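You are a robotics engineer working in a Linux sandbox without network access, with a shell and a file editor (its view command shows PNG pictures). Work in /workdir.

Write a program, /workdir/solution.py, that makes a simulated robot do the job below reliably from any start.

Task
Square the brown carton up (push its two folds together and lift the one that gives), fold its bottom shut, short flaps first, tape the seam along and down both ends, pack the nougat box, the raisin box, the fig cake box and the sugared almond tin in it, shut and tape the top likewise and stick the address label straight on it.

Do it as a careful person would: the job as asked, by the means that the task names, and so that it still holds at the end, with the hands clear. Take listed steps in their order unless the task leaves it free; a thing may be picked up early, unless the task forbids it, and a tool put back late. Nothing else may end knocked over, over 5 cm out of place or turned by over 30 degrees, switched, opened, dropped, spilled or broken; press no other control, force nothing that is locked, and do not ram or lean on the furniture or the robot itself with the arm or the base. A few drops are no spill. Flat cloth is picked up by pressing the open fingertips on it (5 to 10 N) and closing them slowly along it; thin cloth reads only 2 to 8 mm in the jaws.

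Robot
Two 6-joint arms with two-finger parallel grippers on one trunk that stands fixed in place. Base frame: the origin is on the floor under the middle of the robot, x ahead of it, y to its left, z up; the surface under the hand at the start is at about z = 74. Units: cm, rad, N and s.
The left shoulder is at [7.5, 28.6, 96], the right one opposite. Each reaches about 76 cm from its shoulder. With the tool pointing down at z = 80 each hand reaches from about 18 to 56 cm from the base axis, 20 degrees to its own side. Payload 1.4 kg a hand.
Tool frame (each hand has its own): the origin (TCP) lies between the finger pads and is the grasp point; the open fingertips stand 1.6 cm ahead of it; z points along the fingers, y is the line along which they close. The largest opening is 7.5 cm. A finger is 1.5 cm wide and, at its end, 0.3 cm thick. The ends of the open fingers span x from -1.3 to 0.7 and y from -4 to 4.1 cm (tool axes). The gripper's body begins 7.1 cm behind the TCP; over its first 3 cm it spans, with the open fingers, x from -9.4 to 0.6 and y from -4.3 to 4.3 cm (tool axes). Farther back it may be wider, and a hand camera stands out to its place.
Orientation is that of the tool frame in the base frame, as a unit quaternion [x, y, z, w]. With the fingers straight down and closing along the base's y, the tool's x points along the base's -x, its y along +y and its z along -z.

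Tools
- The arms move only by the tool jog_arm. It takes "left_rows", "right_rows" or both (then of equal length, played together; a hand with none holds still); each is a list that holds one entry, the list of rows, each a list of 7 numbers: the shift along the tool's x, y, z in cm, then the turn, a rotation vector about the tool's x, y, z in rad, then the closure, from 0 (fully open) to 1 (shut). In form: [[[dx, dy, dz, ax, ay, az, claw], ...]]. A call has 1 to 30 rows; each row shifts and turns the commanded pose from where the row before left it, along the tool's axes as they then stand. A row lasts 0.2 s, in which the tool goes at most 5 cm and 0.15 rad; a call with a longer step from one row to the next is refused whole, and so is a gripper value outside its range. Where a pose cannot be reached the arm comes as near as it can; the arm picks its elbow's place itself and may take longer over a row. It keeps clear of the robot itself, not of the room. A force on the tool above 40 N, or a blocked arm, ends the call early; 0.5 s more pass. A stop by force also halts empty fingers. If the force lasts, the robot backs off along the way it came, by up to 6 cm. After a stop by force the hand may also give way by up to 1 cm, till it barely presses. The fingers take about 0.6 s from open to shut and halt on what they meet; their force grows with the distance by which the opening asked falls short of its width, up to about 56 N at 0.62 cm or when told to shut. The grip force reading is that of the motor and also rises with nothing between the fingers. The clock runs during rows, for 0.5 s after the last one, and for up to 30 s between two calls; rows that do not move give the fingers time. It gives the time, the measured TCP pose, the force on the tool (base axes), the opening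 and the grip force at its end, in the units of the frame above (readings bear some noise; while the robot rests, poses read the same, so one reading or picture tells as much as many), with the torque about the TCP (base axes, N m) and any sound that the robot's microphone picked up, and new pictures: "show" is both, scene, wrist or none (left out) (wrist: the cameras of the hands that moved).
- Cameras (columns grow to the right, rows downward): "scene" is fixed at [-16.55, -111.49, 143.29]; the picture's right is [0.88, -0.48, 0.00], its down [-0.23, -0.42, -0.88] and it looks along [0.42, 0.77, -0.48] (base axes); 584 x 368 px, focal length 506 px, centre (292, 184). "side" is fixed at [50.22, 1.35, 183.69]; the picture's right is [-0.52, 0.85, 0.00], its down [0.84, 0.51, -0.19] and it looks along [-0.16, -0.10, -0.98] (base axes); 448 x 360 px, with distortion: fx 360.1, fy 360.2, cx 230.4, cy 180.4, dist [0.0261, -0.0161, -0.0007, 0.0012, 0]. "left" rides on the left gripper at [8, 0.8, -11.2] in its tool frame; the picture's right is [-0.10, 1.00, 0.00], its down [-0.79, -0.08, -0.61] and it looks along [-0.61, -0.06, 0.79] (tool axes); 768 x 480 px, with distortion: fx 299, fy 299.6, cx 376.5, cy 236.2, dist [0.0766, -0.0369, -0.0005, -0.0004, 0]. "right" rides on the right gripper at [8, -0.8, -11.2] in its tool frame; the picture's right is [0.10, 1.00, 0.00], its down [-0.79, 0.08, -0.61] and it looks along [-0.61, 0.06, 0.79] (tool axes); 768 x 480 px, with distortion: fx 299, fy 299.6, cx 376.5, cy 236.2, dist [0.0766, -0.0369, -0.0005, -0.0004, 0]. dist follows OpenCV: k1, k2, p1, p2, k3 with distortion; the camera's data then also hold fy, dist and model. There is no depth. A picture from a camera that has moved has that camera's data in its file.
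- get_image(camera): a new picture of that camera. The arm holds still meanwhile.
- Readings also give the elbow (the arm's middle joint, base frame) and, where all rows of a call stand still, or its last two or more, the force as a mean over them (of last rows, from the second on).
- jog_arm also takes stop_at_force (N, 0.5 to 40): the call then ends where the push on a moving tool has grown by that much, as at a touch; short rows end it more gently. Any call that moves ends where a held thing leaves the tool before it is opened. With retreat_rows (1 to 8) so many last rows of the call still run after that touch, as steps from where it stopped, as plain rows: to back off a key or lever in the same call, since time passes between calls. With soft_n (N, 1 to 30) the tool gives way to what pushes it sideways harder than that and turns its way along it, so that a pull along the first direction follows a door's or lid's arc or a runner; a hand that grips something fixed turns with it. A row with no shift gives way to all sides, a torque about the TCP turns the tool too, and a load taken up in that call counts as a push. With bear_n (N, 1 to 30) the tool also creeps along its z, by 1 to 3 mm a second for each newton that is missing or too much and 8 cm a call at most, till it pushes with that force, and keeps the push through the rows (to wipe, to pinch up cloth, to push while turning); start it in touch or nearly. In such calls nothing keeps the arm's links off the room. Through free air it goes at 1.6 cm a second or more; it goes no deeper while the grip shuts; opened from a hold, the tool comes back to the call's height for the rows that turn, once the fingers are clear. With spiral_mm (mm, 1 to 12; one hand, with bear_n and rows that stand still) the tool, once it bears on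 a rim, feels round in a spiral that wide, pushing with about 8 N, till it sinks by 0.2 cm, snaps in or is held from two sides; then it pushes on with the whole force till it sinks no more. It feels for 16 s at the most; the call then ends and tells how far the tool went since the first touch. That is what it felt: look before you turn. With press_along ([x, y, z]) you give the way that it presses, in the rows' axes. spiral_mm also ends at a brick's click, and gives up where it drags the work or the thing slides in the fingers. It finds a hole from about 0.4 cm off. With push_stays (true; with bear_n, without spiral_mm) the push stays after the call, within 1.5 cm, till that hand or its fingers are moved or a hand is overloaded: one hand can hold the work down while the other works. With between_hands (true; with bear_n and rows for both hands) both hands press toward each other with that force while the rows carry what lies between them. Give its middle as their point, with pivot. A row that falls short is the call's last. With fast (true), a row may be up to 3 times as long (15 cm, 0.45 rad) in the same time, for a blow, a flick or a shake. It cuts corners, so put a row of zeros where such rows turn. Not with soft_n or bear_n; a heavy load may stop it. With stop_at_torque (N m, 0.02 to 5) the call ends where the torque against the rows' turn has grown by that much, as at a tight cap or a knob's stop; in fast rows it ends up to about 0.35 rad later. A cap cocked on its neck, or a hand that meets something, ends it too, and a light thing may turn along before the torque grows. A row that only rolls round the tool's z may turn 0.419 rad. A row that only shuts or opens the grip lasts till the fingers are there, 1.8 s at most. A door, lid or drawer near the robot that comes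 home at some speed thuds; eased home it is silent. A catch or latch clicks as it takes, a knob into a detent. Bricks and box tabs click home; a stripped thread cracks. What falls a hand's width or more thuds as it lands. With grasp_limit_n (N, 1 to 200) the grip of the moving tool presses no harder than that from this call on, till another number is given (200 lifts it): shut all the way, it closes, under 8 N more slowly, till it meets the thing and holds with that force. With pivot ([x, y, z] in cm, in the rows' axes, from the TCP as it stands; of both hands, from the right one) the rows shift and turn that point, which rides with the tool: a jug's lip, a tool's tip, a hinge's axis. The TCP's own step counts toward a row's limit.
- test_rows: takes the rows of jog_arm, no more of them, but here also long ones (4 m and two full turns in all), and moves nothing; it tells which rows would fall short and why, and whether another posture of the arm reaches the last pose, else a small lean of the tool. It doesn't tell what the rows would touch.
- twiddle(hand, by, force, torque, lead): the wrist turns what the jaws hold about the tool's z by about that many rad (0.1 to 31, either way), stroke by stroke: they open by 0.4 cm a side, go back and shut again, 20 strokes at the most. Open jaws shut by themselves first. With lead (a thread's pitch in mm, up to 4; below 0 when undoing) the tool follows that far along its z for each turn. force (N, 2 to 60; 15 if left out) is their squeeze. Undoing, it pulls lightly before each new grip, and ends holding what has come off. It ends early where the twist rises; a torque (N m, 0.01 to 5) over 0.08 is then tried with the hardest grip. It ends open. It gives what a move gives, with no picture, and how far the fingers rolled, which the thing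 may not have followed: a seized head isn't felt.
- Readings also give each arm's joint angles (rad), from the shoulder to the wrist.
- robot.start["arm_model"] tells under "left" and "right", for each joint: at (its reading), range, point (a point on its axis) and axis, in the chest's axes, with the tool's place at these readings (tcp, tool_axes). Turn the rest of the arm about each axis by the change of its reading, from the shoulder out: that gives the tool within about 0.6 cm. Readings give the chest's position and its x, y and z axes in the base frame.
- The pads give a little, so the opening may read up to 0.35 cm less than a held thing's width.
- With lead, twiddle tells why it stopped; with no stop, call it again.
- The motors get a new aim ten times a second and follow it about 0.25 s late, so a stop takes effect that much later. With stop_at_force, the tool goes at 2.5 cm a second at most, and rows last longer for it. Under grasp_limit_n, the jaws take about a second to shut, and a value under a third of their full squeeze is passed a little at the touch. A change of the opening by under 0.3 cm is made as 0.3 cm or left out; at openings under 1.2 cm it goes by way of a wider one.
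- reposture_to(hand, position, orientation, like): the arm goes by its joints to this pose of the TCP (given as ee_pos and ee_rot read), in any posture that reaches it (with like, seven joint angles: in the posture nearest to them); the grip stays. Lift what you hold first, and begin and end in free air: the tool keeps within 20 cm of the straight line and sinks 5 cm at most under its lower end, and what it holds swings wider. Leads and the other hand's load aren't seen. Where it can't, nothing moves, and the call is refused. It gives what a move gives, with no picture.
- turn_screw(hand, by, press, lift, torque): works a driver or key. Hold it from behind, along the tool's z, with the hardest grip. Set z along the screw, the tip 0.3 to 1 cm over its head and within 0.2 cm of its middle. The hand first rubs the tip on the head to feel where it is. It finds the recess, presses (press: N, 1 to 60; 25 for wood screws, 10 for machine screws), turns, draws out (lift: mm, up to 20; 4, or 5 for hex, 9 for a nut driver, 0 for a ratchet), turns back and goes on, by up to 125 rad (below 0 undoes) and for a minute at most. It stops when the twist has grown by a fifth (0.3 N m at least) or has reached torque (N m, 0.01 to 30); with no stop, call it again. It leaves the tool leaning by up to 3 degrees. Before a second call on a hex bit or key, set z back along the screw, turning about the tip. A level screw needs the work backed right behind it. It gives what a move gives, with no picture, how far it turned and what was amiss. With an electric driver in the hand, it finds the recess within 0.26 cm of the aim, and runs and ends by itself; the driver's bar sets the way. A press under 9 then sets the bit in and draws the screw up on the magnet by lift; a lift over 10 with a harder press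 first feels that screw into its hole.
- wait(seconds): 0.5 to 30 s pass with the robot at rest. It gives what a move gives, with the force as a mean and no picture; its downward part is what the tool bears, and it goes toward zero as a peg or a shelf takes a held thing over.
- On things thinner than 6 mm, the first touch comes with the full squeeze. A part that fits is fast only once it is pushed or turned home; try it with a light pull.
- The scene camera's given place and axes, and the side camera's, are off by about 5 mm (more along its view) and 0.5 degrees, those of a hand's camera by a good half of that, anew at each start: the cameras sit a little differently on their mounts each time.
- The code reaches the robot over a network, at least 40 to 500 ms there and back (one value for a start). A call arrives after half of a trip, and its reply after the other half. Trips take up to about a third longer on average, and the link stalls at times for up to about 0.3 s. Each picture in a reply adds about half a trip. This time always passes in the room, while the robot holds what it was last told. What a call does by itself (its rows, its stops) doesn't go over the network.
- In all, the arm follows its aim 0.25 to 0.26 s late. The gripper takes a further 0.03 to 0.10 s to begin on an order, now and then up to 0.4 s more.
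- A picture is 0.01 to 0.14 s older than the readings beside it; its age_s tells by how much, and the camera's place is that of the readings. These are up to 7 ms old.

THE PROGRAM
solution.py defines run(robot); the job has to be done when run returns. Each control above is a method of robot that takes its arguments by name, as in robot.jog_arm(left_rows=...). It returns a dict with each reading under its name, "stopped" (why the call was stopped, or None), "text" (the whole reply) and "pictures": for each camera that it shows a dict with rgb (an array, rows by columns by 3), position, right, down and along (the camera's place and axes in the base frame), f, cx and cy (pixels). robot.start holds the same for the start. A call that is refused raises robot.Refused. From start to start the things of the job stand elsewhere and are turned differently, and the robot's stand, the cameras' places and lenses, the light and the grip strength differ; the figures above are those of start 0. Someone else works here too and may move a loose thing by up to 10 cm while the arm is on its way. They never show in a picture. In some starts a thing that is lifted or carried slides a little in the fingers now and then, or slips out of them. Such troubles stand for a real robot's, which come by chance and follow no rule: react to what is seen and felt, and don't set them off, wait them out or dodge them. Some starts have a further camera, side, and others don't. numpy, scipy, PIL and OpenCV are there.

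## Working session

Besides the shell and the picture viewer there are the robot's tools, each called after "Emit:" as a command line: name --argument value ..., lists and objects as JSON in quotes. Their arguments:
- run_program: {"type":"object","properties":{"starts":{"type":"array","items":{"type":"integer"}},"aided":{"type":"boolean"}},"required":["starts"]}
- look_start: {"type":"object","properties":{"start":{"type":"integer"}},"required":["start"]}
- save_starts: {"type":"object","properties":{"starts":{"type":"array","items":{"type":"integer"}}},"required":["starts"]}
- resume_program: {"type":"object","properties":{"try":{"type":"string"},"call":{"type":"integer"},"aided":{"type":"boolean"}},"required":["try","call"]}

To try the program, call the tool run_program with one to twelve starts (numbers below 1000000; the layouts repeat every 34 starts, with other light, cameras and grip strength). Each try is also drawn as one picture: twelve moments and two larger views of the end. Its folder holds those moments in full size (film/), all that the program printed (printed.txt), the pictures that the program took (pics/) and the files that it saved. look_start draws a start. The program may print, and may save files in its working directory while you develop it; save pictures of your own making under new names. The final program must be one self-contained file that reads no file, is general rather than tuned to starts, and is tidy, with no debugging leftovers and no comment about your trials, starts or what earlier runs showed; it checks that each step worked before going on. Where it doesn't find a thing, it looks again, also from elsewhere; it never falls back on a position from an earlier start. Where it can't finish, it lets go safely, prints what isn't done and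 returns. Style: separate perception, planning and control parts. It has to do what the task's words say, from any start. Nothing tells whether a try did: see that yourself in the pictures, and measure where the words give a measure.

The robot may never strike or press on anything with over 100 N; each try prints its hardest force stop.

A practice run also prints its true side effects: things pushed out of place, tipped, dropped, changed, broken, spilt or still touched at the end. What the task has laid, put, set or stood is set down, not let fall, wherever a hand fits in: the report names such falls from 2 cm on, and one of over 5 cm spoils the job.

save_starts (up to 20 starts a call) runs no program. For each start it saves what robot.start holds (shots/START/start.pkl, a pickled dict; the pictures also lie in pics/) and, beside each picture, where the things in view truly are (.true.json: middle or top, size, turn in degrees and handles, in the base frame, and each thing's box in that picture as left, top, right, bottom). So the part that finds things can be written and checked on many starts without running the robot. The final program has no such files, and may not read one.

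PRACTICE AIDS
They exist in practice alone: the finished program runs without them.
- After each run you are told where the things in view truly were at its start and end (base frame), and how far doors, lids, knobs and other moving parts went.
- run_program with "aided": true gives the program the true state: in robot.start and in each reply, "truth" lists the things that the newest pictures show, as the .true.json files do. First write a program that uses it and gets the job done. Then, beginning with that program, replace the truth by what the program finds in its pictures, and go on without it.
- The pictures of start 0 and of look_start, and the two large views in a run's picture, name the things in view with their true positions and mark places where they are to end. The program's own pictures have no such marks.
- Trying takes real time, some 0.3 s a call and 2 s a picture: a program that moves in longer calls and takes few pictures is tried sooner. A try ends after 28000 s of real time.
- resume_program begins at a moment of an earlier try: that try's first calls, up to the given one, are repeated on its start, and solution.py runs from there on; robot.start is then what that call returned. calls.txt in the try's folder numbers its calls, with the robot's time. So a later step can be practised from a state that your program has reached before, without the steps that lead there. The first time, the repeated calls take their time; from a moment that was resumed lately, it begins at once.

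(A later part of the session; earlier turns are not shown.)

```bash
cd /workdir; cat dev/rig.py dev/plan.py dev/exp.py
```

```text
class Arm:
    """One arm's wanted state, and the command that brings its soft, rubbing joints there."""

    def __init__(self, hand, pose, claw):
        self.hand, self.claw = hand, claw
        self.goal = self.cmd = self.at = pose
        self.torque, self.drift, self.trim = np.zeros(6), np.zeros(6), np.zeros(3)
        self.weight, self.weight_at = 0.0, TIP

    def plan(self, states):
        """Adds to each (pose, torque, claw) the command and the way in which each joint last moved."""
        last, drift, out = solve_arm(self.hand, self.goal)[0], self.drift, []
        place, trim = self.goal.p, self.trim
        for pose, torque, claw in states:
            q = solve_arm(self.hand, pose)[0]
            drift, last = np.clip(drift + (q - last) / 0.004, -1, 1), q
            reach = np.linalg.norm((pose.p - ARM_BASE[self.hand])[:2])
            friction = vec(0.004, 0.006 + 0.0002 * reach, 0.009, 0.007, 0.008, 0.006)
            offset = friction * drift + (torque + Push(pose, Z * self.weight, self.weight_at).torques(self.hand)) / JOINT_STIFFNESS
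            place, trim = pose.p, trim * math.exp(-np.linalg.norm(pose.p - place) / 15)
            command = joint_axes(self.hand, q + offset)[2] @ joint_axes(self.hand, q)[2].inv() @ pose
            out.append((pose, torque, claw, command.shifted(trim), drift, trim))
        return out

    def forget(self):
        """The robot has set its command to where the tool is."""
        self.goal = self.cmd = self.at
        self.torque, self.drift, self.trim = np.zeros(6), np.zeros(6), np.zeros(3)


class Rig:
    """Both arms and the cameras: turns waypoints into rows and keeps the newest readings."""

    def __init__(self, robot):
        self.robot = robot
        self.cameras, self.arms, self.short = {}, {}, []
        self.take(robot.start)
        self.arms = {h: Arm(h, self.at[h], float(np.clip(1 - self.gap[h] / 7.5, 0, 1))) for h in HANDS}

    def take(self, reply):
        self.reply = reply
        if 'left_ee_pos' in reply:
            self.at = {h: Pose(reply[h + '_ee_pos'], Rotation.from_quat(reply[h + '_ee_rot']).as_matrix()) for h in HANDS}
            self.force = {h: np.array(reply[h + '_contact_force'], float) for h in HANDS}
            self.gap = {h: reply[h + '_finger_gap'] for h in HANDS}
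            for h, arm in self.arms.items():
                arm.at = self.at[h]
        for name, picture in (reply.get('pictures') or {}).items():
            self.cameras[name] = Camera(picture)
        return reply

    def call(self, name, **args):
        return self.take(getattr(self.robot, name)(**args))

    def look(self, name):
        self.call('get_image', camera=name)
        return self.cameras[name]

    def goal(self, hand):
        return self.arms[hand].goal

    def move(self, left=None, right=None, speed=12.0, spin=0.5, show='none', rest=0, **options):
        """Follow waypoints (a Pose or Push, a claw value, or a pair of both); True if the whole way was gone."""
        ways = {h: w if isinstance(w, list) else [w] for h, w in zip(HANDS, (left, right)) if w is not None}
        track = {h: [(self.arms[h].goal, self.arms[h].torque, self.arms[h].claw)] for h in ways}
        for i in range(max(len(w) for w in ways.values())):
            ends, n = {}, 1
            for h, way in ways.items():
                first = pose, torque, claw = track[h][-1]
                for part in (way[i] if isinstance(way[i], tuple) else (way[i],)) if i < len(way) else ():
                    if isinstance(part, (Pose, Push)):
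                        pose, torque = (part, np.zeros(6)) if isinstance(part, Pose) else (part.pose, part.torques(h))
                    else:
                        claw = float(part)
                distance, angle = first[0].gap(pose)
                strain = abs((torque - first[1]) / JOINT_STIFFNESS).max()
                n = max(n, *(math.ceil(v - 1e-6) for v in (5 * distance / speed, 5 * angle / spin, strain / 0.02)))
                ends[h] = first, (pose, torque, claw)
            for h, (a, b) in ends.items():
                track[h] += [(a[0].toward(b[0], k / n), a[1] + (b[1] - a[1]) * k / n, b[2]) for k in range(1, n + 1)]
        plans = {h: self.arms[h].plan(t[1:] + t[-1:] * rest) for h, t in track.items()}
        self.split_long_rows(plans)
        count = len(next(iter(plans.values())))
        size = math.ceil(count / math.ceil(count / 30))
        return all(self.play({h: p[i:i + size] for h, p in plans.items()}, show if i + size >= count else 'none', options)
                   for i in range(0, count, size))

    def split_long_rows(self, plans):
        i = 0
        while i < len(next(iter(plans.values()))):
            before = {h: p[i - 1][3] if i else self.arms[h].cmd for h, p in plans.items()}
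            if any(d > 4.9 or a > 0.148 for d, a in (before[h].gap(p[i][3]) for h, p in plans.items())):
                for h, p in plans.items():
                    p.insert(i, (*p[i][:3], before[h].toward(p[i][3], 0.5), *p[i][4:]))
            else:
                i += 1

    def play(self, plans, show, options):
        rows = {}
        for h, plan in plans.items():
            commands = [self.arms[h].cmd] + [s[3] for s in plan]
            steps = [a.inv() @ b for a, b in zip(commands, commands[1:])]
            rows[h + '_rows'] = [[[*map(float, d.p), *map(float, rotvec(d.R)), s[2]] for d, s in zip(steps, plan)]]
        reply = self.call('jog_arm', show=show, **rows, **options)
        stopped = reply['stopped'] or ''
        self.short = [h for h in plans if h + ' hand out of reach' in reply['text']]
        for h, plan in plans.items():
            arm = self.arms[h]
            arm.goal, arm.torque, arm.claw, arm.cmd, arm.drift, arm.trim = plan[-1]
        for h in HANDS if stopped else self.short:
            self.arms[h].forget()
        return not stopped and not self.short

    def error(self, hand):
        """How far the fingertips are from where they should be."""
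        point = getattr(self.arms[hand], 'point', TIP)
        return self.goal(hand) @ point - self.at[hand] @ point

    def settle(self, *hands, show='none', within=0.15, tries=2):
        """In free air: trim the commands till the tools stand at their goals."""
        for _ in range(tries):
            off = [h for h in hands if within < np.linalg.norm(self.error(h)) < 2.2]
            if not off:
                break
            for h in off:
                self.arms[h].trim = self.arms[h].trim + self.error(h)
            self.move(show=show, rest=1, **{h: () for h in off})

    def track(self, within=0.5, tries=3, speed=6.0, show='none', **goals):
        """In contact: go to the goals, and lean the commands on till the tools have come there; True if they have."""
        for _ in range(tries):
            if not self.move(**goals, speed=speed, rest=1, show=show):
                return False
            errors = {h: self.error(h) for h in goals}
            for h, error in errors.items():
                self.arms[h].trim = self.arms[h].trim + 0.8 * error
            if max(map(np.linalg.norm, errors.values())) < within:
                return True
        return False

    def feel(self, hand, way, reach, step=0.4, lag=0.6, force=5.0):
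        """Creep along a straight line till something holds the tool back; gives the pose on that line, or None."""
        way, start, before = unit(way), self.goal(hand), self.force[hand]
        for i in range(1, math.ceil(reach / step) + 1):
            error = self.error(hand)
            if error @ way < 0.6 * lag:
                self.arms[hand].trim = self.arms[hand].trim + 0.7 * (error - way * (error @ way))
            went = self.move(**{hand: start.shifted(way * step * i)}, speed=2.5, rest=1)
            behind = self.error(hand) @ way
            if not went:
                return None if self.short else self.at[hand]
            if behind > lag or (before - self.force[hand]) @ way > force:
                return self.goal(hand).shifted(-way * behind)
        return None

    def skim(self, hand, way, reach, hover=0.3, step=0.3):
        """Touch the table, then creep along just over it till an edge holds the fingertips back; gives that pose or None."""
        arm, way = self.arms[hand], unit(way)
        self.settle(hand)
        idle = self.force[hand]
        floor = self.feel(hand, -Z, 2.5, step=0.25, force=3.5)
        if floor is None:
            return None
        start, gone = floor.shifted(Z * hover), 0.0
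        self.move(**{hand: [start.shifted(Z * 0.8), start.shifted(Z * 0.15)]}, speed=4, rest=1)
        for _ in range(math.ceil(reach / step) + 6):
            load, error = self.force[hand] - idle, start.shifted(way * gone) @ TIP - self.at[hand] @ TIP
            if load[2] > 4 and error[2] > 0.12:
                arm.trim = arm.trim + Z * 0.3
            elif gone > 0.5 and (error @ way > 0.7 or -load @ way > 3.5):
                return start.shifted(way * (gone - error @ way))
            else:
                arm.trim = arm.trim + Z * 0.7 * (error[2] if gone else error[2] + 0.1)
                gone += step
            if gone > reach or not self.move(**{hand: start.shifted(way * gone)}, speed=2.5, rest=1):
                break
        return None




# ---- room to move
def turns(axis, angles):
    """Rotation matrices about a base axis (0, 1 or 2) for many angles."""
    i, j = (axis + 1) % 3, (axis + 2) % 3
    R = np.zeros((len(angles), 3, 3))
    R[:, axis, axis], R[:, i, i], R[:, j, j] = 1, np.cos(angles), np.cos(angles)
    R[:, j, i], R[:, i, j] = np.sin(angles), -np.sin(angles)
    return R


def hand_balls(gap):
    """Balls (x, y, z, radius, in tool axes) that cover the gripper and its camera."""
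    finger = [(-0.25, 0.15, 1.1, 0.6), (-0.4, 0.3, -0.3, 0.9), (-2, 0.3, -0.6, 0.7), (-0.6, 0.6, -2.6, 1.1), (-3.6, 0.6, -2.6, 1.0),
              (-0.7, 1.0, -5.2, 1.3), (-3.5, 1.0, -5.2, 1.3), (-6, 0.9, -4.7, 1.2), (-8.4, 1.0, -6, 1.2)]
    body = [(x, y, -8.3, 1.7) for x in (-0.9, -4.4, -7.9) for y in (-2.9, 0, 2.9)]
    rest = [(-4.4, 0, -12, 3.1), (0.5, 0, -12.3, 1.2), (4.2, 0, -12.3, 1.2), (8.4, 0, -12, 2.1)]
    fingers = [(x, side * (y + gap / 2), z, r) for x, y, z, r in finger for side in (1, -1)]
    return np.array([(-4.4, 0, -10, 3.0)] + fingers + body + rest, float)


def arm_balls(hand, q, own):
    """Centres (n, m, 3) and radii (m) of balls that cover the arm and what rides on its tool, for n postures."""
    q = np.atleast_2d(q)
    R = turns(2, q[:, 0])
    out = R[:, :, 0]
    way = lambda a: out * np.sin(a)[:, None] + Z * np.cos(a)[:, None]
    shoulder = ARM_BASE[hand] + 2 * out
    elbow = shoulder + UPPER_ARM * way(q[:, 1])
    joint4 = elbow + FOREARM * way(q[:, 1] + q[:, 2] - FOREARM_BEND)
    R = R @ turns(1, q[:, 1:4].sum(1) - math.pi)
    wrist = joint4 - 7.4 * R[:, :, 2]
    links = [wrist, wrist + 5.6 * R[:, :, 0], joint4, 0.7 * joint4 + 0.3 * elbow, 0.4 * joint4 + 0.6 * elbow, elbow]
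    R = R @ turns(0, q[:, 4]) @ turns(2, q[:, 5]) @ TOOL_DOWN
    tool = wrist[:, None] + (own[:, :3] + vec(4.4, 0, 16.63)) @ R.transpose(0, 2, 1)
    return np.concatenate([tool, np.stack(links, 1)], 1), np.r_[own[:, 3], 4.2, 4.2, 5.2, 3.6, 3.8, 5.0]


class Block:
    """A box in the room."""

    def __init__(self, pose, size):
        self.pose, self.half = pose, np.array(size, float) / 2

    def distance(self, points):
        d = abs((points - self.pose.p) @ self.pose.R) - self.half
        return np.linalg.norm(np.maximum(d, 0), axis=-1) + np.minimum(d.max(-1), 0)


TRUNK = Block(Pose((-3, 0, 60)), (36, 82, 54))


class Space:
    """The room that one arm has among the blocks and beside the other arm."""

    def __init__(self, hand, own, blocks, other=None):
        self.hand, self.own, self.blocks, self.other = hand, own, list(blocks), other

    def rooms(self, q):
        """The least distance to each thing (columns), for each posture (rows)."""
        c, r = arm_balls(self.hand, q, self.own)
        post = np.linalg.norm(c - ARM_BASE[self.hand], axis=-1) - 8
        post[:, -4:] = 99
        trunk = TRUNK.distance(c) - 1.0
        trunk[:, 0] -= 4.4
        d = [c[..., 2] - TABLE, trunk, post] + [block.distance(c) for block in self.blocks]
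        if self.other is not None:
            centres, radii = self.other
            d.append((np.linalg.norm(c[:, :, None] - centres, axis=-1) - radii).min(-1) - 2.0)
        return (np.array(d) - r).min(2).T

    def room(self, q):
        return self.rooms(q).min(1)

    def route(self, start, goal, spare=2.0):
        """Postures from start to goal that keep the spare room, or as much as the two ends have; None if there are none."""
        ends = np.array([start, goal])
        spare = np.r_[np.minimum(spare, (3.0, 1.0, 1.0)), np.full(self.rooms(ends).shape[1] - 3, spare)]
        slack = np.minimum(self.rooms(ends) - 0.3, spare)
        weight = vec(40, 40, 30, 22, 18, 12)
        length = lambda a, b: np.linalg.norm((a - b) * weight, axis=-1)

        def advance(a, b):
            """The farthest posture on the line from a to b that can be reached freely."""
            q = np.linspace(a, b, int(length(a, b) / 1.2) + 2)
            need = np.minimum(spare, (slack + 0.2 * length(q[:, None], ends)[..., None]).min(1))
            hit = np.flatnonzero((self.rooms(q) < need).any(1))
            return q[max(hit[0] - 2, 0)] if len(hit) else b

        free = lambda a, b: advance(a, b) is b
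        if free(start, goal):
            return [start, goal]
        random = np.random.default_rng(1)
        trees = [[(start, None)], [(goal, None)]]
        nearest = lambda tree, q: tree[int(np.argmin(length(np.array([node[0] for node in tree]), q)))]
        for i in range(1200):
            a, b = trees if i % 2 else trees[::-1]
            q = a[random.integers(len(a))][0] + random.normal(size=6) / weight * random.choice([2, 5, 12])
            q = np.clip(q, JOINT_LOW + vec(1, 1, 5, 1, 1, 1) * 0.1, JOINT_HIGH - 0.1)
            near = nearest(a, q)
            q = advance(near[0], q)
            if length(q, near[0]) < 1:
                continue
            a.append((q, near))
            near = nearest(b, q)
            met = advance(near[0], q)
            if met is q:
                path = self.to_root(a[-1])[::-1] + self.to_root(near)
                return self.shorten(path if i % 2 else path[::-1], free, random)
            if length(met, near[0]) > 2:
                b.append((met, near))
        return None

    @staticmethod
    def to_root(node):
        return [node[0]] + (Space.to_root(node[1]) if node[1] else [])

    @staticmethod
    def shorten(path, free, random):
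        for _ in range(60):
            i, j = np.sort(random.uniform(0, len(path) - 1, 2))
            a, b = (path[int(t)] + (path[int(t) + 1] - path[int(t)]) * (t % 1) for t in (i, j))
            if int(j) > int(i) and free(a, b):
                path = path[:int(i) + 1] + [a, b] + path[int(j) + 1:]
        return path


def rows_along(space, path):
    """Tool poses, a row apart, along a path of postures; slower where there is little room and at the ends."""
    hand = space.hand
    q = np.concatenate([np.linspace(a, b, 24, endpoint=False) for a, b in zip(path, path[1:])] + [path[-1:]])
    poses = [joint_axes(hand, v)[2] for v in q]
    gaps = np.array([a.gap(b) for a, b in zip(poses, poses[1:])])
    pace = np.clip(np.delete(space.rooms(q[1:]), (1, 2), 1).min(1) / 6, 0.35, 1)
    cost = np.r_[0, np.cumsum(np.max([gaps[:, 0] / 4, gaps[:, 1] / 0.135, abs(np.diff(q, axis=0)).max(1) / 0.16], 0) / pace + 1e-9)]
    n = math.ceil(cost[-1]) + 1
    steps = np.r_[0.5, np.ones(max(n - 2, 0)), 0.5]
    at = np.cumsum(steps) / steps.sum() * cost[-1]
    return [joint_axes(hand, vec(*(np.interp(t, cost, q[:, k]) for k in range(6))))[2] for t in at]


# ---- the carton's shape
LENGTH, WIDTH, HEIGHT, FLAP, BOARD = 22.0, 15.0, 9.6, 7.5, 0.35


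def carton_blocks(pose, upper=(0, 0), lower=(0, 0)):
    """Walls and flaps of the carton about its middle (x along it); flaps as (short, long) angles, folded inward."""
    blocks = []
    for yaw in (0, 90, 180, 270):
        long = yaw % 180 > 0
        span, off = (LENGTH, WIDTH / 2) if long else (WIDTH, LENGTH / 2)
        wall = pose @ Pose(R=rot(Z, yaw)) @ Pose(X * off)
        blocks.append(Block(wall, (BOARD, span, HEIGHT)))
        for side, angles in ((1, upper), (-1, lower)):
            hinge = Pose(Z * side * (HEIGHT / 2 - (0 if long else 0.4)), rot(Y, -side * angles[long]))
            blocks.append(Block(wall @ hinge @ Pose(Z * side * FLAP / 2), (BOARD, span - 0.5, FLAP)))
    return blocks
def experiment(rig, s):
    stage = s['stage'] if s else 0
    if stage < 1:
        square(rig); mark(rig, 'square', stage=1)
        T = lambda x, z: tip_at((x, -3.9, z), rot(Y, -25) @ down(-90))
        rig.move(left=rig.goal('left').ahead(-1), speed=6)
        rig.move(left=[T(36, 78), T(36, 75)], speed=6, rest=1)
        rig.move(left=[Push(T(36, 74.4), (0, 0, -3)), Push(T(40.5, 74.4), (1.2, 0, -3))], speed=3, rest=1)
        rig.move(left=[T(40.3, 76), T(33, 82), T(30, 90)], speed=6, show='scene'); kn(rig, 'pushed', [])
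    if stage < 2:
        T0 = true_box()
        H = Pose((50.5, -4, 81.9)) if DRY else Pose(T0.p, rot(Z, heading(T0.R[:, 2])))
        upend(rig, H, (*A.p[:2], -26)); mark(rig, 'up', stage=2)
    if stage < 2.2:
        travel(rig, 'right', PARK['right'], [open_hull(across(*A.p[:2], -26), 17.15)])
        crease(rig, -1, 17.15); crease(rig, 1, 17.15); mark(rig, 'creased', stage=2.2)
    S = across(*A.p[:2], -26)
    if stage < 2.5:
        fold(rig, S, 11.17, 16.75, 18, (38, 55, 75, 98, 122))
    if stage < 3:
        rig.call('wait', seconds=2)
        unfold(rig, folder(S, 11.17, 16.75))
        first(rig, 17.15)
    if stage < 4:
        second(rig, 17.15)
    if stage < 5:
        S = stand(*B.p[:2], 5)
        fold(rig, S, 7.67, 17.15, 28, (45, 60, 75, 84)); rig.call('wait', seconds=3)
        hands = folder(S, 7.67, 17.15)
        both(rig, [hands(70), hands(45, 0, 0, 1), hands(30, 0, 3, 2)], speed=8, show='scene'); kn(rig, 'free', []); mark(rig, 'longs', stage=5)
    if stage < 6:
        take_gun(rig, [lid(across(*B.p[:2], -85), 17.15)]); mark(rig, 'gun', stage=6)
    if stage < 7:
        hold_shut(rig, 17.15); mark(rig, 'held', stage=7)
    if stage < 12: tape(rig, 17.15, stage)
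    S = across(58, -10, -87)
    if stage < 13: put_gun(rig, [Block(S.shifted(Z * 8.7), (16, 23, 17.4))]); mark(rig, 'gunback', stage=13)
    for n, c, y in (('nougat box', (39.6, 37.1, 75.2), -98), ('raisin box', (32.9, 23.4, 75.8), 22), ('fig cake box', (29.1, 12.1, 75.5) if stage < 13.2 else (30, 34.5, 75.5), 95 if stage < 13.2 else 90), ('sugared almond tin', (50.3, 34.2, 76.9), -42)):
        if stage < 16: TRUTH.setdefault(n, dict(centre=c, yaw=y, call=0))
    if stage < 13.2:
        park(rig, 'fig cake box', Pose((30, 34.5, TABLE), rot(Z, 90)), [Block(S.shifted(Z * 8.7), (16, 23, 17.4))]); mark(rig, 'parked', stage=13.2)
    if stage < 13.6:
        topple(rig, stand(58, -10, 8), Pose((46, -4, TABLE))); mark(rig, 'toppled', stage=13.6)
    if stage < 14:
        T0 = true_box()
        H = Pose((46.5, -4, 85.3)) if DRY else Pose(T0.p, rot(Z, heading(-T0.R[:, 2])))
        upend(rig, H, (44, -4, 10), half=7.67, depth=15.2, zg=11.0, lean=9, t0=60); mark(rig, 'over', stage=14)
    if stage < 15:
        bring(rig, stand(44, -4, 10), Pose((40, -2.5, TABLE), rot(Z, 55)), 9.95); mark(rig, 'brought', stage=15)
    for i, n in enumerate(GOODS):
        if stage < 16 + i:
            pack(rig, n, stand(40, -2.5, 55)); mark(rig, 'pack%d' % i, stage=16 + i)
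    TOP = 9.95; B.p[:2] = 47, -12; B.R = rot(Z, -90)
    if stage < 20:
        travel(rig, 'right', PARK['right'], [open_hull(across(*A.p[:2], -26), TOP)])
        crease(rig, -1, TOP); crease(rig, 1, TOP); mark(rig, 'creased2', stage=20)
    if stage < 21:
        S = across(*A.p[:2], -26)
        fold(rig, S, 11.17, TOP - 0.4, 18, (38, 55, 75, 98, 110))
        rig.call('wait', seconds=2)
        unfold(rig, folder(S, 11.17, TOP - 0.4)); mark(rig, 'shorts2', stage=21)
    if stage < 22:
        first(rig, TOP); mark(rig, 'first2', stage=22)
    if stage < 23:
        second(rig, TOP); mark(rig, 'second2', stage=23)
    if stage < 24:
        S = stand(*B.p[:2], 0)
        fold(rig, S, 7.67, TOP, 28, (45, 60, 75, 84)); rig.call('wait', seconds=3)
        hands = folder(S, 7.67, TOP)
        both(rig, [hands(70), hands(45, 0, 0, 1), hands(30, 0, 3, 2)], speed=8, show='scene'); kn(rig, 'free', []); mark(rig, 'longs2', stage=24)
    if stage < 25:
        take_gun(rig, [lid(across(*B.p[:2], -85), TOP)]); hold_shut(rig, TOP); mark(rig, 'held2', stage=25)
    if stage < 29:
        tape2(rig, TOP, stage, 26); mark(rig, 'taped2', stage=29)
    if stage < 30:
        S = across(*B.p[:2], -85)
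        put_gun(rig, [Block(S.shifted(Z * 5.1), (16, 23, 10.2))]); mark(rig, 'gunback2', stage=30)
    if stage < 30:
        S = across(54, -11, -90); hull = [Block(S.shifted(Z * 5.1), (16, 23, 10.2)), GUN_BLOCK]
        travel(rig, 'right', PARK['right'], hull)
        for P in (eye_pose((40, 23, 98), (55, 23, 81.5)), eye_pose((36, 30, 86), (55, 23, 80)), eye_pose((36, 3, 100), (54, -11, 84))):
            travel(rig, 'left', P, hull, 0); rig.look('left')
        rig.look('right'); rig.look('scene'); print(TRUTH['address label'], TRUTH['label feeder'])
    if stage < 32:
        S = across(54, -11, -90); hull = [Block(S.shifted(Z * 5.1), (16, 23, 10.2)), GUN_BLOCK]
        G = lambda x, z, t=68, y=23: tip_at((x, y, z), down(0, t) @ rot(Z, 90))
        P = G(51.1, 81.5)
        travel(rig, 'left', G(45, 82.5), hull, 0.6); rig.settle('left', show='wrist')
        travel(rig, 'right', eye_pose((44, -6, 94), (46, 23, 81.5), 20), hull, 0)
        rig.move(left=G(48.5, 81.7), speed=5, rest=1); rig.settle('left')
        rig.move(left=P, speed=4, rest=1); rig.settle('left', show='wrist'); rig.look('right')
        rig.move(left=1, rest=6, grasp_limit_n=40, show='both'); rig.look('right'); print(rig.gap, rig.force['left'])
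        for x, z in ((50.5, 82.5), (49, 85), (47, 89), (44, 93)):
            rig.move(left=G(x, z), speed=4, rest=1, show='both'); rig.look('right'); print(CALLS[0], rig.force['left'], rig.error('left'), rig.reply.get('heard'), TRUTH['address label'])
        mark(rig, 'label', stage=32)
    if stage < 33:
        S = stand(54, -11.6, 0); top = 10.2; hull = [Block(S.shifted(Z * 5.1), (23, 16, 10.2)), GUN_BLOCK]
        L = lambda s: print(CALLS[0], s, rig.force['left'], rig.error('left'), rig.force['right'], rig.reply.get('heard'), [TRUTH['address label'][k] for k in ('centre', 'yaw', 'tilt', 'foot_top_z', 'call')])
        G = lambda x, z, t=68: S @ tip_at((x, 3.0, top + z), down(0, t) @ rot(Z, 90))
        own = vec(0.5, 0, 1.6)
        D = lambda x, z, f=0, y=3.0: Push(S @ at_point((x, y, top + z), down(55, 42), own), (0, 0, -f), own)
        travel(rig, 'right', D(4, 4, 0, -6).pose, hull, 1)
        travel(rig, 'left', G(-1.7, 8), hull, load=np.array([[0, 0, 5, 4.0]])); rig.settle('left', show='both'); L('hover')
        rig.move(left=G(-1.7, 6.2), speed=3, rest=1, show='scene'); L('touch')
        rig.move(left=[G(-2.6, 4), G(-3.2, 2), G(-3.4, 0.9)], speed=3, rest=1); rig.settle('left', show='both'); L('laid')
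        rig.move(right=[D(3.5, 2.5), D(3.5, 0.8)], speed=6); rig.settle('right')
        rig.move(right=[D(3.5, 0), D(3.5, 0, 5)], speed=3, rest=2, show='both'); L('pinned')
        rig.move(right=D(1.0, 0, 5), speed=3, rest=1, show='both'); L('swept')
        rig.move(left=(G(-3.4, 1.3), 0.85), rest=4, show='both'); L('opened')
        rig.move(left=[G(-6.5, 1.3), G(-9, 3.5)], speed=3, rest=1, show='both'); L('out')
        travel(rig, 'left', PARK['left'], hull)
        rig.move(right=D(-5, 0, 5), speed=3, rest=1, show='both'); L('swept')
        rig.move(right=[D(-5, 0.5), D(-5, 5)], speed=5, rest=1, show='both'); L('up'); mark(rig, 'stuck', stage=33)
```

```bash
cd /workdir; grep -n "^def \|^class " dev/base.py; sed -n '/^def tip_at/,/^def solve_arm/p' dev/base.py | head -60; sed -n '/^class Push/,$p' dev/base.py; cat dev/debug.py; cat tools/dry.py tools/mk.py
```

```text
14:def vec(*a):
18:def unit(v):
23:def rot(axis, degrees):
27:def rotvec(R):
31:def from_rotvec(v):
35:def wrap(degrees, period=360.0):
39:def heading(v):
43:def aim(z, x_hint):
50:def down(yaw=0.0, tilt=0.0, lean=0.0):
55:class Pose:
89:class Camera:
134:def solve_arm(hand, pose):
157:def joint_axes(hand, q):
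173:def arm_spheres(hand, pose):
182:def arms_apart(left, right):
192:def tip_at(point, R):
197:class Push:
def tip_at(point, R):
    """The pose that has the fingertips at the point."""
    return Pose(np.asarray(point, float) - R @ TIP, R)


class Push:
    """A pose at which the tool is to exert a force (base axes) at a point of its own (tool axes)."""

    def __init__(self, pose, force=(0, 0, 0), point=TIP):
        self.pose, self.force, self.point = pose, np.array(force, float), np.array(point, float)

    def torques(self, hand):
        """The joint torques, lessened where the command would lie so far off that the arm counts as blocked."""
        axes, origins, _ = joint_axes(hand, solve_arm(hand, self.pose)[0])
        levers = np.cross(axes, self.pose @ self.point - origins)
        torques = levers @ self.force
        return torques * min(1.0, 9.8 / max(np.linalg.norm(torques / JOINT_STIFFNESS @ levers), 1e-6))
class Push:
    """A pose at which the tool is to exert a force (base axes) at a point of its own (tool axes)."""

    def __init__(self, pose, force=(0, 0, 0), point=TIP):
        self.pose, self.force, self.point = pose, np.array(force, float), np.array(point, float)

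    def torques(self, hand):
        """The joint torques, lessened where the command would lie so far off that the arm counts as blocked."""
        axes, origins, _ = joint_axes(hand, solve_arm(hand, self.pose)[0])
        levers = np.cross(axes, self.pose @ self.point - origins)
        torques = levers @ self.force
        return torques * min(1.0, 9.8 / max(np.linalg.norm(torques / JOINT_STIFFNESS @ levers), 1e-6))

import json, pickle, time, base64, zlib
np.set_printoptions(precision=2, suppress=True, linewidth=200)
LOG = []
TRUTH = {}
_take = Rig.take
_call = Rig.call
CALLS = [0]; STRICT = [True]
def _dtake(self, reply):
    for t in reply.get('truth') or []:
        TRUTH[t['name'].replace('brown carton ', '').replace('brown carton', 'front wall')] = dict(t, t=reply.get('time'), call=CALLS[0])
    return _take(self, reply)
def _dcall(self, name, **args):
    CALLS[0] += 1
    r = _call(self, name, **args)
    LOG.append(dict({k: v for k, v in r.items() if k != 'pictures'}, call=CALLS[0], name=name, args=args, cams={c: {k: v for k, v in p.items() if k != 'rgb'} for c, p in (r.get('pictures') or {}).items()}))
    for k, v in r.items():
        if 'out of reach' in k: print('!! #%d' % CALLS[0], k[:5], str(v)[:110])
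    if r.get('stopped'): print('!! #%d' % CALLS[0], r['stopped'][:130])
    bad = [float(m) for m in re.findall(r'short by ([\d.]+) cm', r.get('text', ''))]
    if STRICT[0] and name == 'jog_arm' and (r.get('stopped') or bad):
        STRICT[0] = False; _dcall(self, 'get_image', camera='scene'); kn(self, 'abort'); raise SystemExit
    for c, p in (r.get('pictures') or {}).items():
        cv2.imwrite('c%03d_%s.png' % (CALLS[0], c), p['rgb'][:, :, ::-1])
        json.dump({k: np.asarray(v).tolist() for k, v in p.items() if k != 'rgb'}, open('c%03d_%s.json' % (CALLS[0], c), 'w'))
    return r
Rig.take = _dtake
Rig.call = _dcall
def ang(n):
    t = TRUTH.get(n)
    return '  ? ' if t is None else ('%4.0f' % t['now'] + ('' if t['call'] == CALLS[0] else '~'))
def note(rig, s='', hands=HANDS):
    f = TRUTH.get('front wall', {}) if TRUTH.get('front wall', {}).get('call') == CALLS[0] else {}
    hs = ' '.join('%s%s e%s F%s' % (h[0], rig.at[h].p.round(1), (rig.at[h].p - rig.goal(h).p).round(1), rig.force[h].round(0)) for h in hands)
    print('#%d %s W%s B%s T%s %s | %s %s' % (CALLS[0], s, ang('left wall'), ''.join(ang(a + ' bottom flap') for a in ('left', 'right', 'front', 'back')),
        ''.join(ang(a + ' top flap') for a in ('left', 'right', 'front', 'back')), ('C%s y%s t%s' % (f.get('centre'), f.get('yaw'), f.get('tilt')) if f else 'L%s' % TRUTH.get('left wall', {}).get('centre')), hs, ''))
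def dump():
    pickle.dump(LOG, open('log.pkl', 'wb'))
STATES = {}
def _flat(v):
    if isinstance(v, Pose): return ('POSE', v.p, v.R)
    if isinstance(v, dict): return {k: _flat(x) for k, x in v.items()}
    if isinstance(v, list): return [_flat(x) for x in v]
    return v
def _unflat(v):
    if isinstance(v, tuple) and len(v) == 3 and isinstance(v[0], str) and v[0] == 'POSE': return Pose(v[1], v[2])
    if isinstance(v, dict): return {k: _unflat(x) for k, x in v.items()}
    if isinstance(v, list): return [_unflat(x) for x in v]
    return v
def mark(rig, name, **extra):
    STATES[name] = dict(call=CALLS[0], arms={h: _flat(vars(rig.arms[h])) for h in HANDS}, truth=dict(TRUTH), **_flat(extra))
    pickle.dump(STATES, open('states.pkl', 'wb'))
    print('== mark', name, 'call', CALLS[0])
def restore(rig):
    if not RESUME: return None
    s = pickle.loads(zlib.decompress(base64.b64decode(RESUME)))
    s = _unflat(s)
    for h in HANDS: vars(rig.arms[h]).update(s['arms'][h])
    CALLS[0] = s['call']
    for v in TRUTH.values(): v['call'] = s['call']
    for k, v in s['truth'].items(): TRUTH.setdefault(k, v)
    return s
def run(robot):
    rig = Rig(robot)
    try:
        experiment(rig, restore(rig))
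    except SystemExit:
        pass
    except Exception:
        import traceback; traceback.print_exc()
    dump()
def at_point(point, R, own):
    return Pose(np.asarray(point, float) - R @ own, R)
def cs(a): return math.cos(math.radians(a)), math.sin(math.radians(a))
def grip(gam, u=-18.3, flip=0):
    z = vec(math.sin(math.radians(gam)), 0, -math.cos(math.radians(gam)))
    return Pose((u, 4.4, -0.6), aim(z, vec(1, 0, 1) * (1 if flip else -1)))
def gun(p, psi, phi):
    s = vec(*cs(psi), 0); c, sn = cs(phi); u = -s * sn - Z * c; w = np.cross(Z, s)
    return Pose(p, np.column_stack([u, np.cross(w, u), w]))
def eye_pose(eye, target, off=12, hint=None):
    """tool pose with the camera at eye and the target `off` degrees from tool z"""
    d = unit(np.asarray(target, float) - eye)
    R = aim(d, -Z if hint is None else hint) @ rot(Y, off)
    return Pose(np.asarray(eye, float) - R @ vec(8, 0, -11.2), R)
def true_parts(fresh=True):
    last = max(v['call'] for k, v in TRUTH.items() if 'wall' in k or 'flap' in k)
    T = {k: v for k, v in TRUTH.items() if v['call'] >= last - (0 if fresh else 8)}
    th = next((T[k]['now'] for k in ('left wall', 'right wall') if k in T), TRUTH['left wall']['now'])
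    d = vec(-cs(th)[0], cs(th)[1], 0); n = vec(cs(th)[1], cs(th)[0], 0)
    mid = {'front': (vec(0, -7.5, 0), -Y), 'back': (vec(0, -7.5, 0) + 15 * d, Y), 'left': (vec(11, -7.5, 0) + 7.5 * d, n), 'right': (vec(-11, -7.5, 0) + 7.5 * d, -n)}
    a, b = [], []
    for w, (c, out) in mid.items():
        if w + ' wall' in T: a.append(c); b.append(T[w + ' wall']['centre'])
        for end, sg in (('bottom', -1), ('top', 1)):
            t = T.get('%s %s flap' % (w, end))
            if t:
                co, si = cs(t['now'])
                a.append(c + Z * sg * ((4.8 if w in ('front', 'back') else 4.4) + 3.75 * co) - out * 3.75 * si); b.append(t['centre'])
    return np.array(a), np.array(b, float), th
def true_carton():
    """Frame K of the front wall and the wall angle."""
    a, b, th = true_parts()
    if len(a) < 4: a, b, th = true_parts(False)
    R = Rotation.align_vectors(b - b.mean(0), a - a.mean(0))[0].as_matrix()
    return Pose(b.mean(0) - R @ a.mean(0), R), th
def true_flat():
    """Frame F (on the table under fold B, at the bottom hinge)."""
    K, th = true_carton()
    p = K @ vec(-11, -7.5, -4.8)
    return Pose((p[0], p[1], TABLE), rot(Z, heading(K.R[:, 2])))
def kn(rig, s='', hands=HANDS):
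    K, th = true_carton()
    hs = ' '.join('%s%s e%s F%s' % (h[0], rig.at[h].p.round(1), (rig.at[h].p - rig.goal(h).p).round(1), rig.force[h].round(0)) for h in hands)
    c = K @ vec(-7.5 * cs(th)[0], -7.5 + 7.5 * cs(th)[1], 0)
    print(re.sub(r'(?<=\d)\.(?=[ \]])', '', re.sub(r'\[ +', '[', re.sub(' +', ' ', '#%d %s W%.0f B%s T%s c%s x%s z%s | %s' % (CALLS[0], s, th, ''.join(' ' + ang(a + ' bottom flap') for a in ('left', 'right', 'front', 'back')),
        ''.join(' ' + ang(a + ' top flap') for a in ('left', 'right', 'front', 'back')), c.round(1), K.R[:, 0].round(2), K.R[:, 2].round(2), hs)))))
def true_gun(guess):
    t = TRUTH['red tape gun']; c = np.array(t['centre']); d = unit(c - t['handles'][0])
    def res(v):
        R = from_rotvec(v) @ guess.R; b = R @ vec(1, -0.08, 0)
        return np.r_[R @ unit((9.5, 0.96, 0)) - d, np.radians(wrap(heading(b) - t['yaw'], 180)) * np.linalg.norm(b[:2]), 0.05 * v]
    R = from_rotvec(optimize.least_squares(res, np.zeros(3)).x) @ guess.R
    return Pose(c - R @ vec(-13.4, 5.25, 0), R)
#!/usr/bin/env python3
# dry.py [start]: kinematic dry run of solution.py (no contact); observe() returns the expected pose
import sys,pickle,os,json,glob
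start=int(sys.argv[1]) if len(sys.argv)>1 else 8
src=open('/workdir/solution.py').read(); os.makedirs('/tmp/dry',exist_ok=True); os.chdir('/tmp/dry')
g={'DRY':True}; exec(compile(src,'solution.py','exec'),g); g['DRY']=True
np=g['np']; Rig=g['Rig']; HANDS=g['HANDS']
class R:
    def wait(self,seconds): T[0]+=seconds; return {}
r=R(); r.start=pickle.load(open(f'/workdir/shots/{start}/start.pkl','rb'))
r.start['truth']=[t for f in glob.glob(f'/workdir/shots/{start}/pics/*.true.json') for t in (lambda j:j if isinstance(j,list) else j['things'])(json.load(open(f)))]
T=[0.0]
def where():
    f=sys._getframe(2); o=[]
    while f and len(o)<2:
        if f.f_code.co_name not in('move','<genexpr>','settle','travel','play'): o.append('%s:%d'%(f.f_code.co_name,f.f_lineno))
        f=f.f_back
    return ' '.join(o)
def play(self,plans,show,options):
    g['CALLS'][0]+=1; n=len(next(iter(plans.values()))); T[0]+=.2*n+.8
    for h,p in plans.items():
        ms=[g['solve_arm'](h,s[3])[:2] for s in p]; q,m=min(ms,key=lambda a:a[1])
        tr=min((g['TRUNK'].distance(c)-rr).min() for c,rr in (g['arm_balls'](h,a[0],np.array([[-4.4,0,-10,7.],[8.4,0,-12,2.6]])) for a in ms))
        if m<0.06 or tr<0: print('DRY #%d'%g['CALLS'][0],where(),h,'margin %.2f'%m,q,'trunk %.1f'%tr)
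    for h,p in plans.items():
        c,rr=g['arm_balls'](h,np.array([g['solve_arm'](h,s[0])[0] for s in p]),g['hand_balls'](7.5*(1-p[-1][2])))
        ds=[(b.distance(c)-rr).min() for b in g['true_blocks']()[-2:]]
        ds+=[(c[...,2]-74-rr)[:,19:].min()]
        if not any(self.arms[k].weight>2 for k in HANDS): ds+=[(g['GUN_BLOCK'].distance(c)-rr).min()]
        if min(ds)<1: print('DRY #%d'%g['CALLS'][0],where(),h,'feeder/board/table/gun',np.round(ds,1))
    ap=min(g['arms_apart'](*[plans[h][i][3] if h in plans else self.arms[h].cmd for h in HANDS]) for i in range(n))
    if ap<2.5: print('DRY #%d'%g['CALLS'][0],where(),'apart %.1f'%ap)
    for h,p in plans.items():
        a=self.arms[h]; a.goal,a.torque,a.claw,a.cmd,a.drift,a.trim=p[-1]; a.at=self.at[h]=a.goal; self.gap[h]=7.5*(1-a.claw)
    return True
Rig.play=play
Rig.reply={}
_init=Rig.__init__
def init(self,robot):
    _init(self,robot); self.reply=dict(self.reply,left_gripper_force=0)
Rig.__init__=init
Rig.feel=lambda self,hand,way,reach,*a,**k: (self.move(**{hand:self.goal(hand).shifted(g['unit'](way)*reach/2)}),self.goal(hand))[1]
Rig.skim=Rig.feel
Rig.look=lambda self,n: None
g['kn']=g['note']=lambda *a,**k: None
_restore=g['restore']
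def restore(rig):
    s=_restore(rig)
    if s:
        g['TRUTH'].update(s['truth'])
    for h in HANDS: rig.at[h]=rig.arms[h].goal; rig.gap[h]=7.5*(1-rig.arms[h].claw)
    return s
g['restore']=restore
g['run'](r); print('dry time %.0f s, calls %d'%(T[0],g['CALLS'][0]))
#!/usr/bin/env python3
# mk.py exp.py [run mark] -> solution.py
import sys,pickle,base64,zlib,glob
src=''.join(open(f).read() for f in ['dev/base.py','dev/plan.py','dev/rig.py','dev/debug.py','dev/steps.py'])
res=''
if len(sys.argv)>2:
    d=glob.glob('runs/%03d_*'%int(sys.argv[2]))[0]
    s=pickle.load(open(d+'/states.pkl','rb'))[sys.argv[3]]
    res=base64.b64encode(zlib.compress(pickle.dumps(s))).decode(); print('resume',d,s['call'])
open('solution.py','w').write(src+'\nRESUME = %r\n'%res+open(sys.argv[1]).read())
```

```bash
cd /workdir; cat tools/vis.py tools/surv1.py; ls tools; ls runs | tail -5; du -sh runs; df -h /workdir | tail -1
```

```text
import sys,json,glob,pickle,time,os
os.environ.setdefault('OPENBLAS_NUM_THREADS','1')
for _f in sorted(glob.glob('/workdir/src/[a-e]_*.py')): exec(compile(open(_f).read(),_f,'exec'))
np.set_printoptions(precision=2,suppress=True,linewidth=200)
def rundir(n,s='*'): return glob.glob('/workdir/runs/%03d_start%s'%(int(n),s))[0]
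def tool_of(r,h): return Pose(r[h+'_ee_pos'],Rotation.from_quat(r[h+'_ee_rot']).as_matrix())
def load(path,reply):
    p=json.load(open(path+'.json')); p['rgb']=cv2.imread(path+'.png')[:,:,::-1].copy()
    v=View(path.split('_')[-1],p); v.rgb=p['rgb']; v.tool=tool_of(reply,v.name) if v.name in HANDS else None
    v.arms=[b for h in HANDS for b in arm_blocks(h,tool_of(reply,h),reply[h+'_finger_gap'])]
    return v
def things(s):
    T={}
    for f in [f for k in range(s%34,1000,34) for f in glob.glob('/workdir/shots/%d/pics/*.true.json'%k)]:
        j=json.load(open(f))
        for t in (j if isinstance(j,list) else j['things']): T[t['name']]=t
    return T
def draw(view,e,found=None,scale=1,hid=True):
    im=cv2.resize(view.rgb[:,:,::-1],None,fx=scale,fy=scale,interpolation=cv2.INTER_CUBIC)
    if hid:
        g=np.stack(np.meshgrid(np.arange(im.shape[1]),np.arange(im.shape[0])),-1)/scale
        m=view.hidden(g,np.median(e.distance) if len(e.distance) else 200); im[m,0]=np.minimum(im[m,0].astype(int)+70,255)
    for i,(u,a,o) in enumerate(zip(e.uv,e.along,e.outer)):
        f=1 if found is None else found[i]
        col=((0,255,0) if o else (255,255,0)) if f>0.35 else ((0,0,255) if o else (255,0,255))
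        cv2.line(im,*[tuple((((u+k*a+0.5)*scale-0.5)*16).round().astype(int).tolist()) for k in (-.3,.3)],col,1,cv2.LINE_AA,4)
    return im
def sheet(ims,cols,s=1,path='/workdir/view/a.png'):
    w,h=int(ims[0].shape[1]*s),int(ims[0].shape[0]*s)
    ims=[cv2.resize(i,(w,h),interpolation=cv2.INTER_AREA) for i in ims]
    while len(ims)%cols: ims.append(ims[0]*0)
    cv2.imwrite(path,np.vstack([np.hstack(ims[i:i+cols]) for i in range(0,len(ims),cols)]))
def text(im,s): cv2.putText(im,s,(4,20),0,.7,(0,255,255),2); return im
def log_of(d):
    L=pickle.load(open(d+'/log.pkl','rb')); last={}
    for r in L:
        for k,v in last.items(): r.setdefault(k,v)
        last={k:v for k,v in r.items() if k.startswith(HANDS)}
    return L
def start_views(s):
    r=pickle.load(open('/workdir/shots/%d/start.pkl'%s,'rb')); V={}
    for n,p in r['pictures'].items():
        v=V[n]=View(n,p); v.tool=tool_of(r,n) if n in HANDS else None; v.rgb=p['rgb']; v.arms=[b for h in HANDS for b in arm_blocks(h,tool_of(r,h),r[h+'_finger_gap'])]
    return r,V
def true_flat(T):
    t=T['brown carton back wall']; return on_table(*t['centre'][:2],heading(-np.array(t['axis'])))@Pose((0,4,0))
def true_blocks(T):
    b=carton_blocks(lying(true_flat(T),88),88)
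    if 'address label' in T: t=T['address label']; b+=feeder_blocks(on_table(*t['centre'][:2],t['yaw']+90))
    for n in GOODS:
        if n in T: b+=goods_blocks(n,on_table(*T[n]['centre'][:2],T[n]['yaw']))
    return b
exec(open('/workdir/tools/vis.py').read())
out={}
for s in eval(sys.argv[1]):
    T=things(s); r,V=start_views(s); t0=time.time()
    views=[v for n,v in V.items() if n!='side' or 'n' not in sys.argv[2]]; W=World(); line='%2d'%s
    for v in views: W.balance(v)
    for name in ('carton','table','gun','poster','feeder',*GOODS):
        ok=W.find(views,name)
        if not ok: line+=' %s:NONE'%name[:3]; continue
        line+=' %.0f'%(W.last.support()[1]*10)
    f=W.fit(views,list(W.shapes)); W.learn(f); line+=' |'
    for name in W.shapes:
        b=W.belief[name]; t=T.get('address label' if name=='feeder' else name)
        if name=='carton': F=true_flat(T)@Pose(Y*3.5); e=vec(*F.p[:2],F.yaw)
        elif t: e=vec(*t['centre'][:2],t['yaw']+90*(name=='feeder'))
        else: line+=' g%.0f'%b[2] if name=='gun' else ''; continue
        dy=0 if 'tin' in name else wrap(b[2]-e[2],180 if name in GOODS else 360)
        line+=' %s %.1f/%.0f'%(name[:3],norm((b-e)[:2]),dy) if norm((b-e)[:2])>1.6 or abs(dy)>4 else ''
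    print(line,'%.0fs'%(time.time()-t0)); out[s]={k:W.belief[k].copy() for k in W.shapes}
sheet([draw(v,e,g,768/v.size[0],False) for v,e,g in list(zip(views,f.edges,f.found))[::-1]],2,0.9)
pickle.dump(out,open('/tmp/surv_%s.pkl'%sys.argv[2],'wb'))
board1.py
cal1.py
cal2.py
cal3.py
cal4.py
cal5.py
common.py
dry.py
env.py
fitarms.py
fitarms2.py
fitbody.py
flipsearch.py
gun1.py
lg.py
maps.py
mk.py
mont.py
ov0.py
packsearch.py
shape1.py
stationB.py
surv1.py
tapesearch.py
tapesearch2.py
tapesearch3.py
tapesearch4.py
up.py
v.py
vis.py
094_start42
095_start42
096_start42
096_start76
096_start8
1.4G	runs
/dev/vda        252G  3.1G   79G   4% /
```

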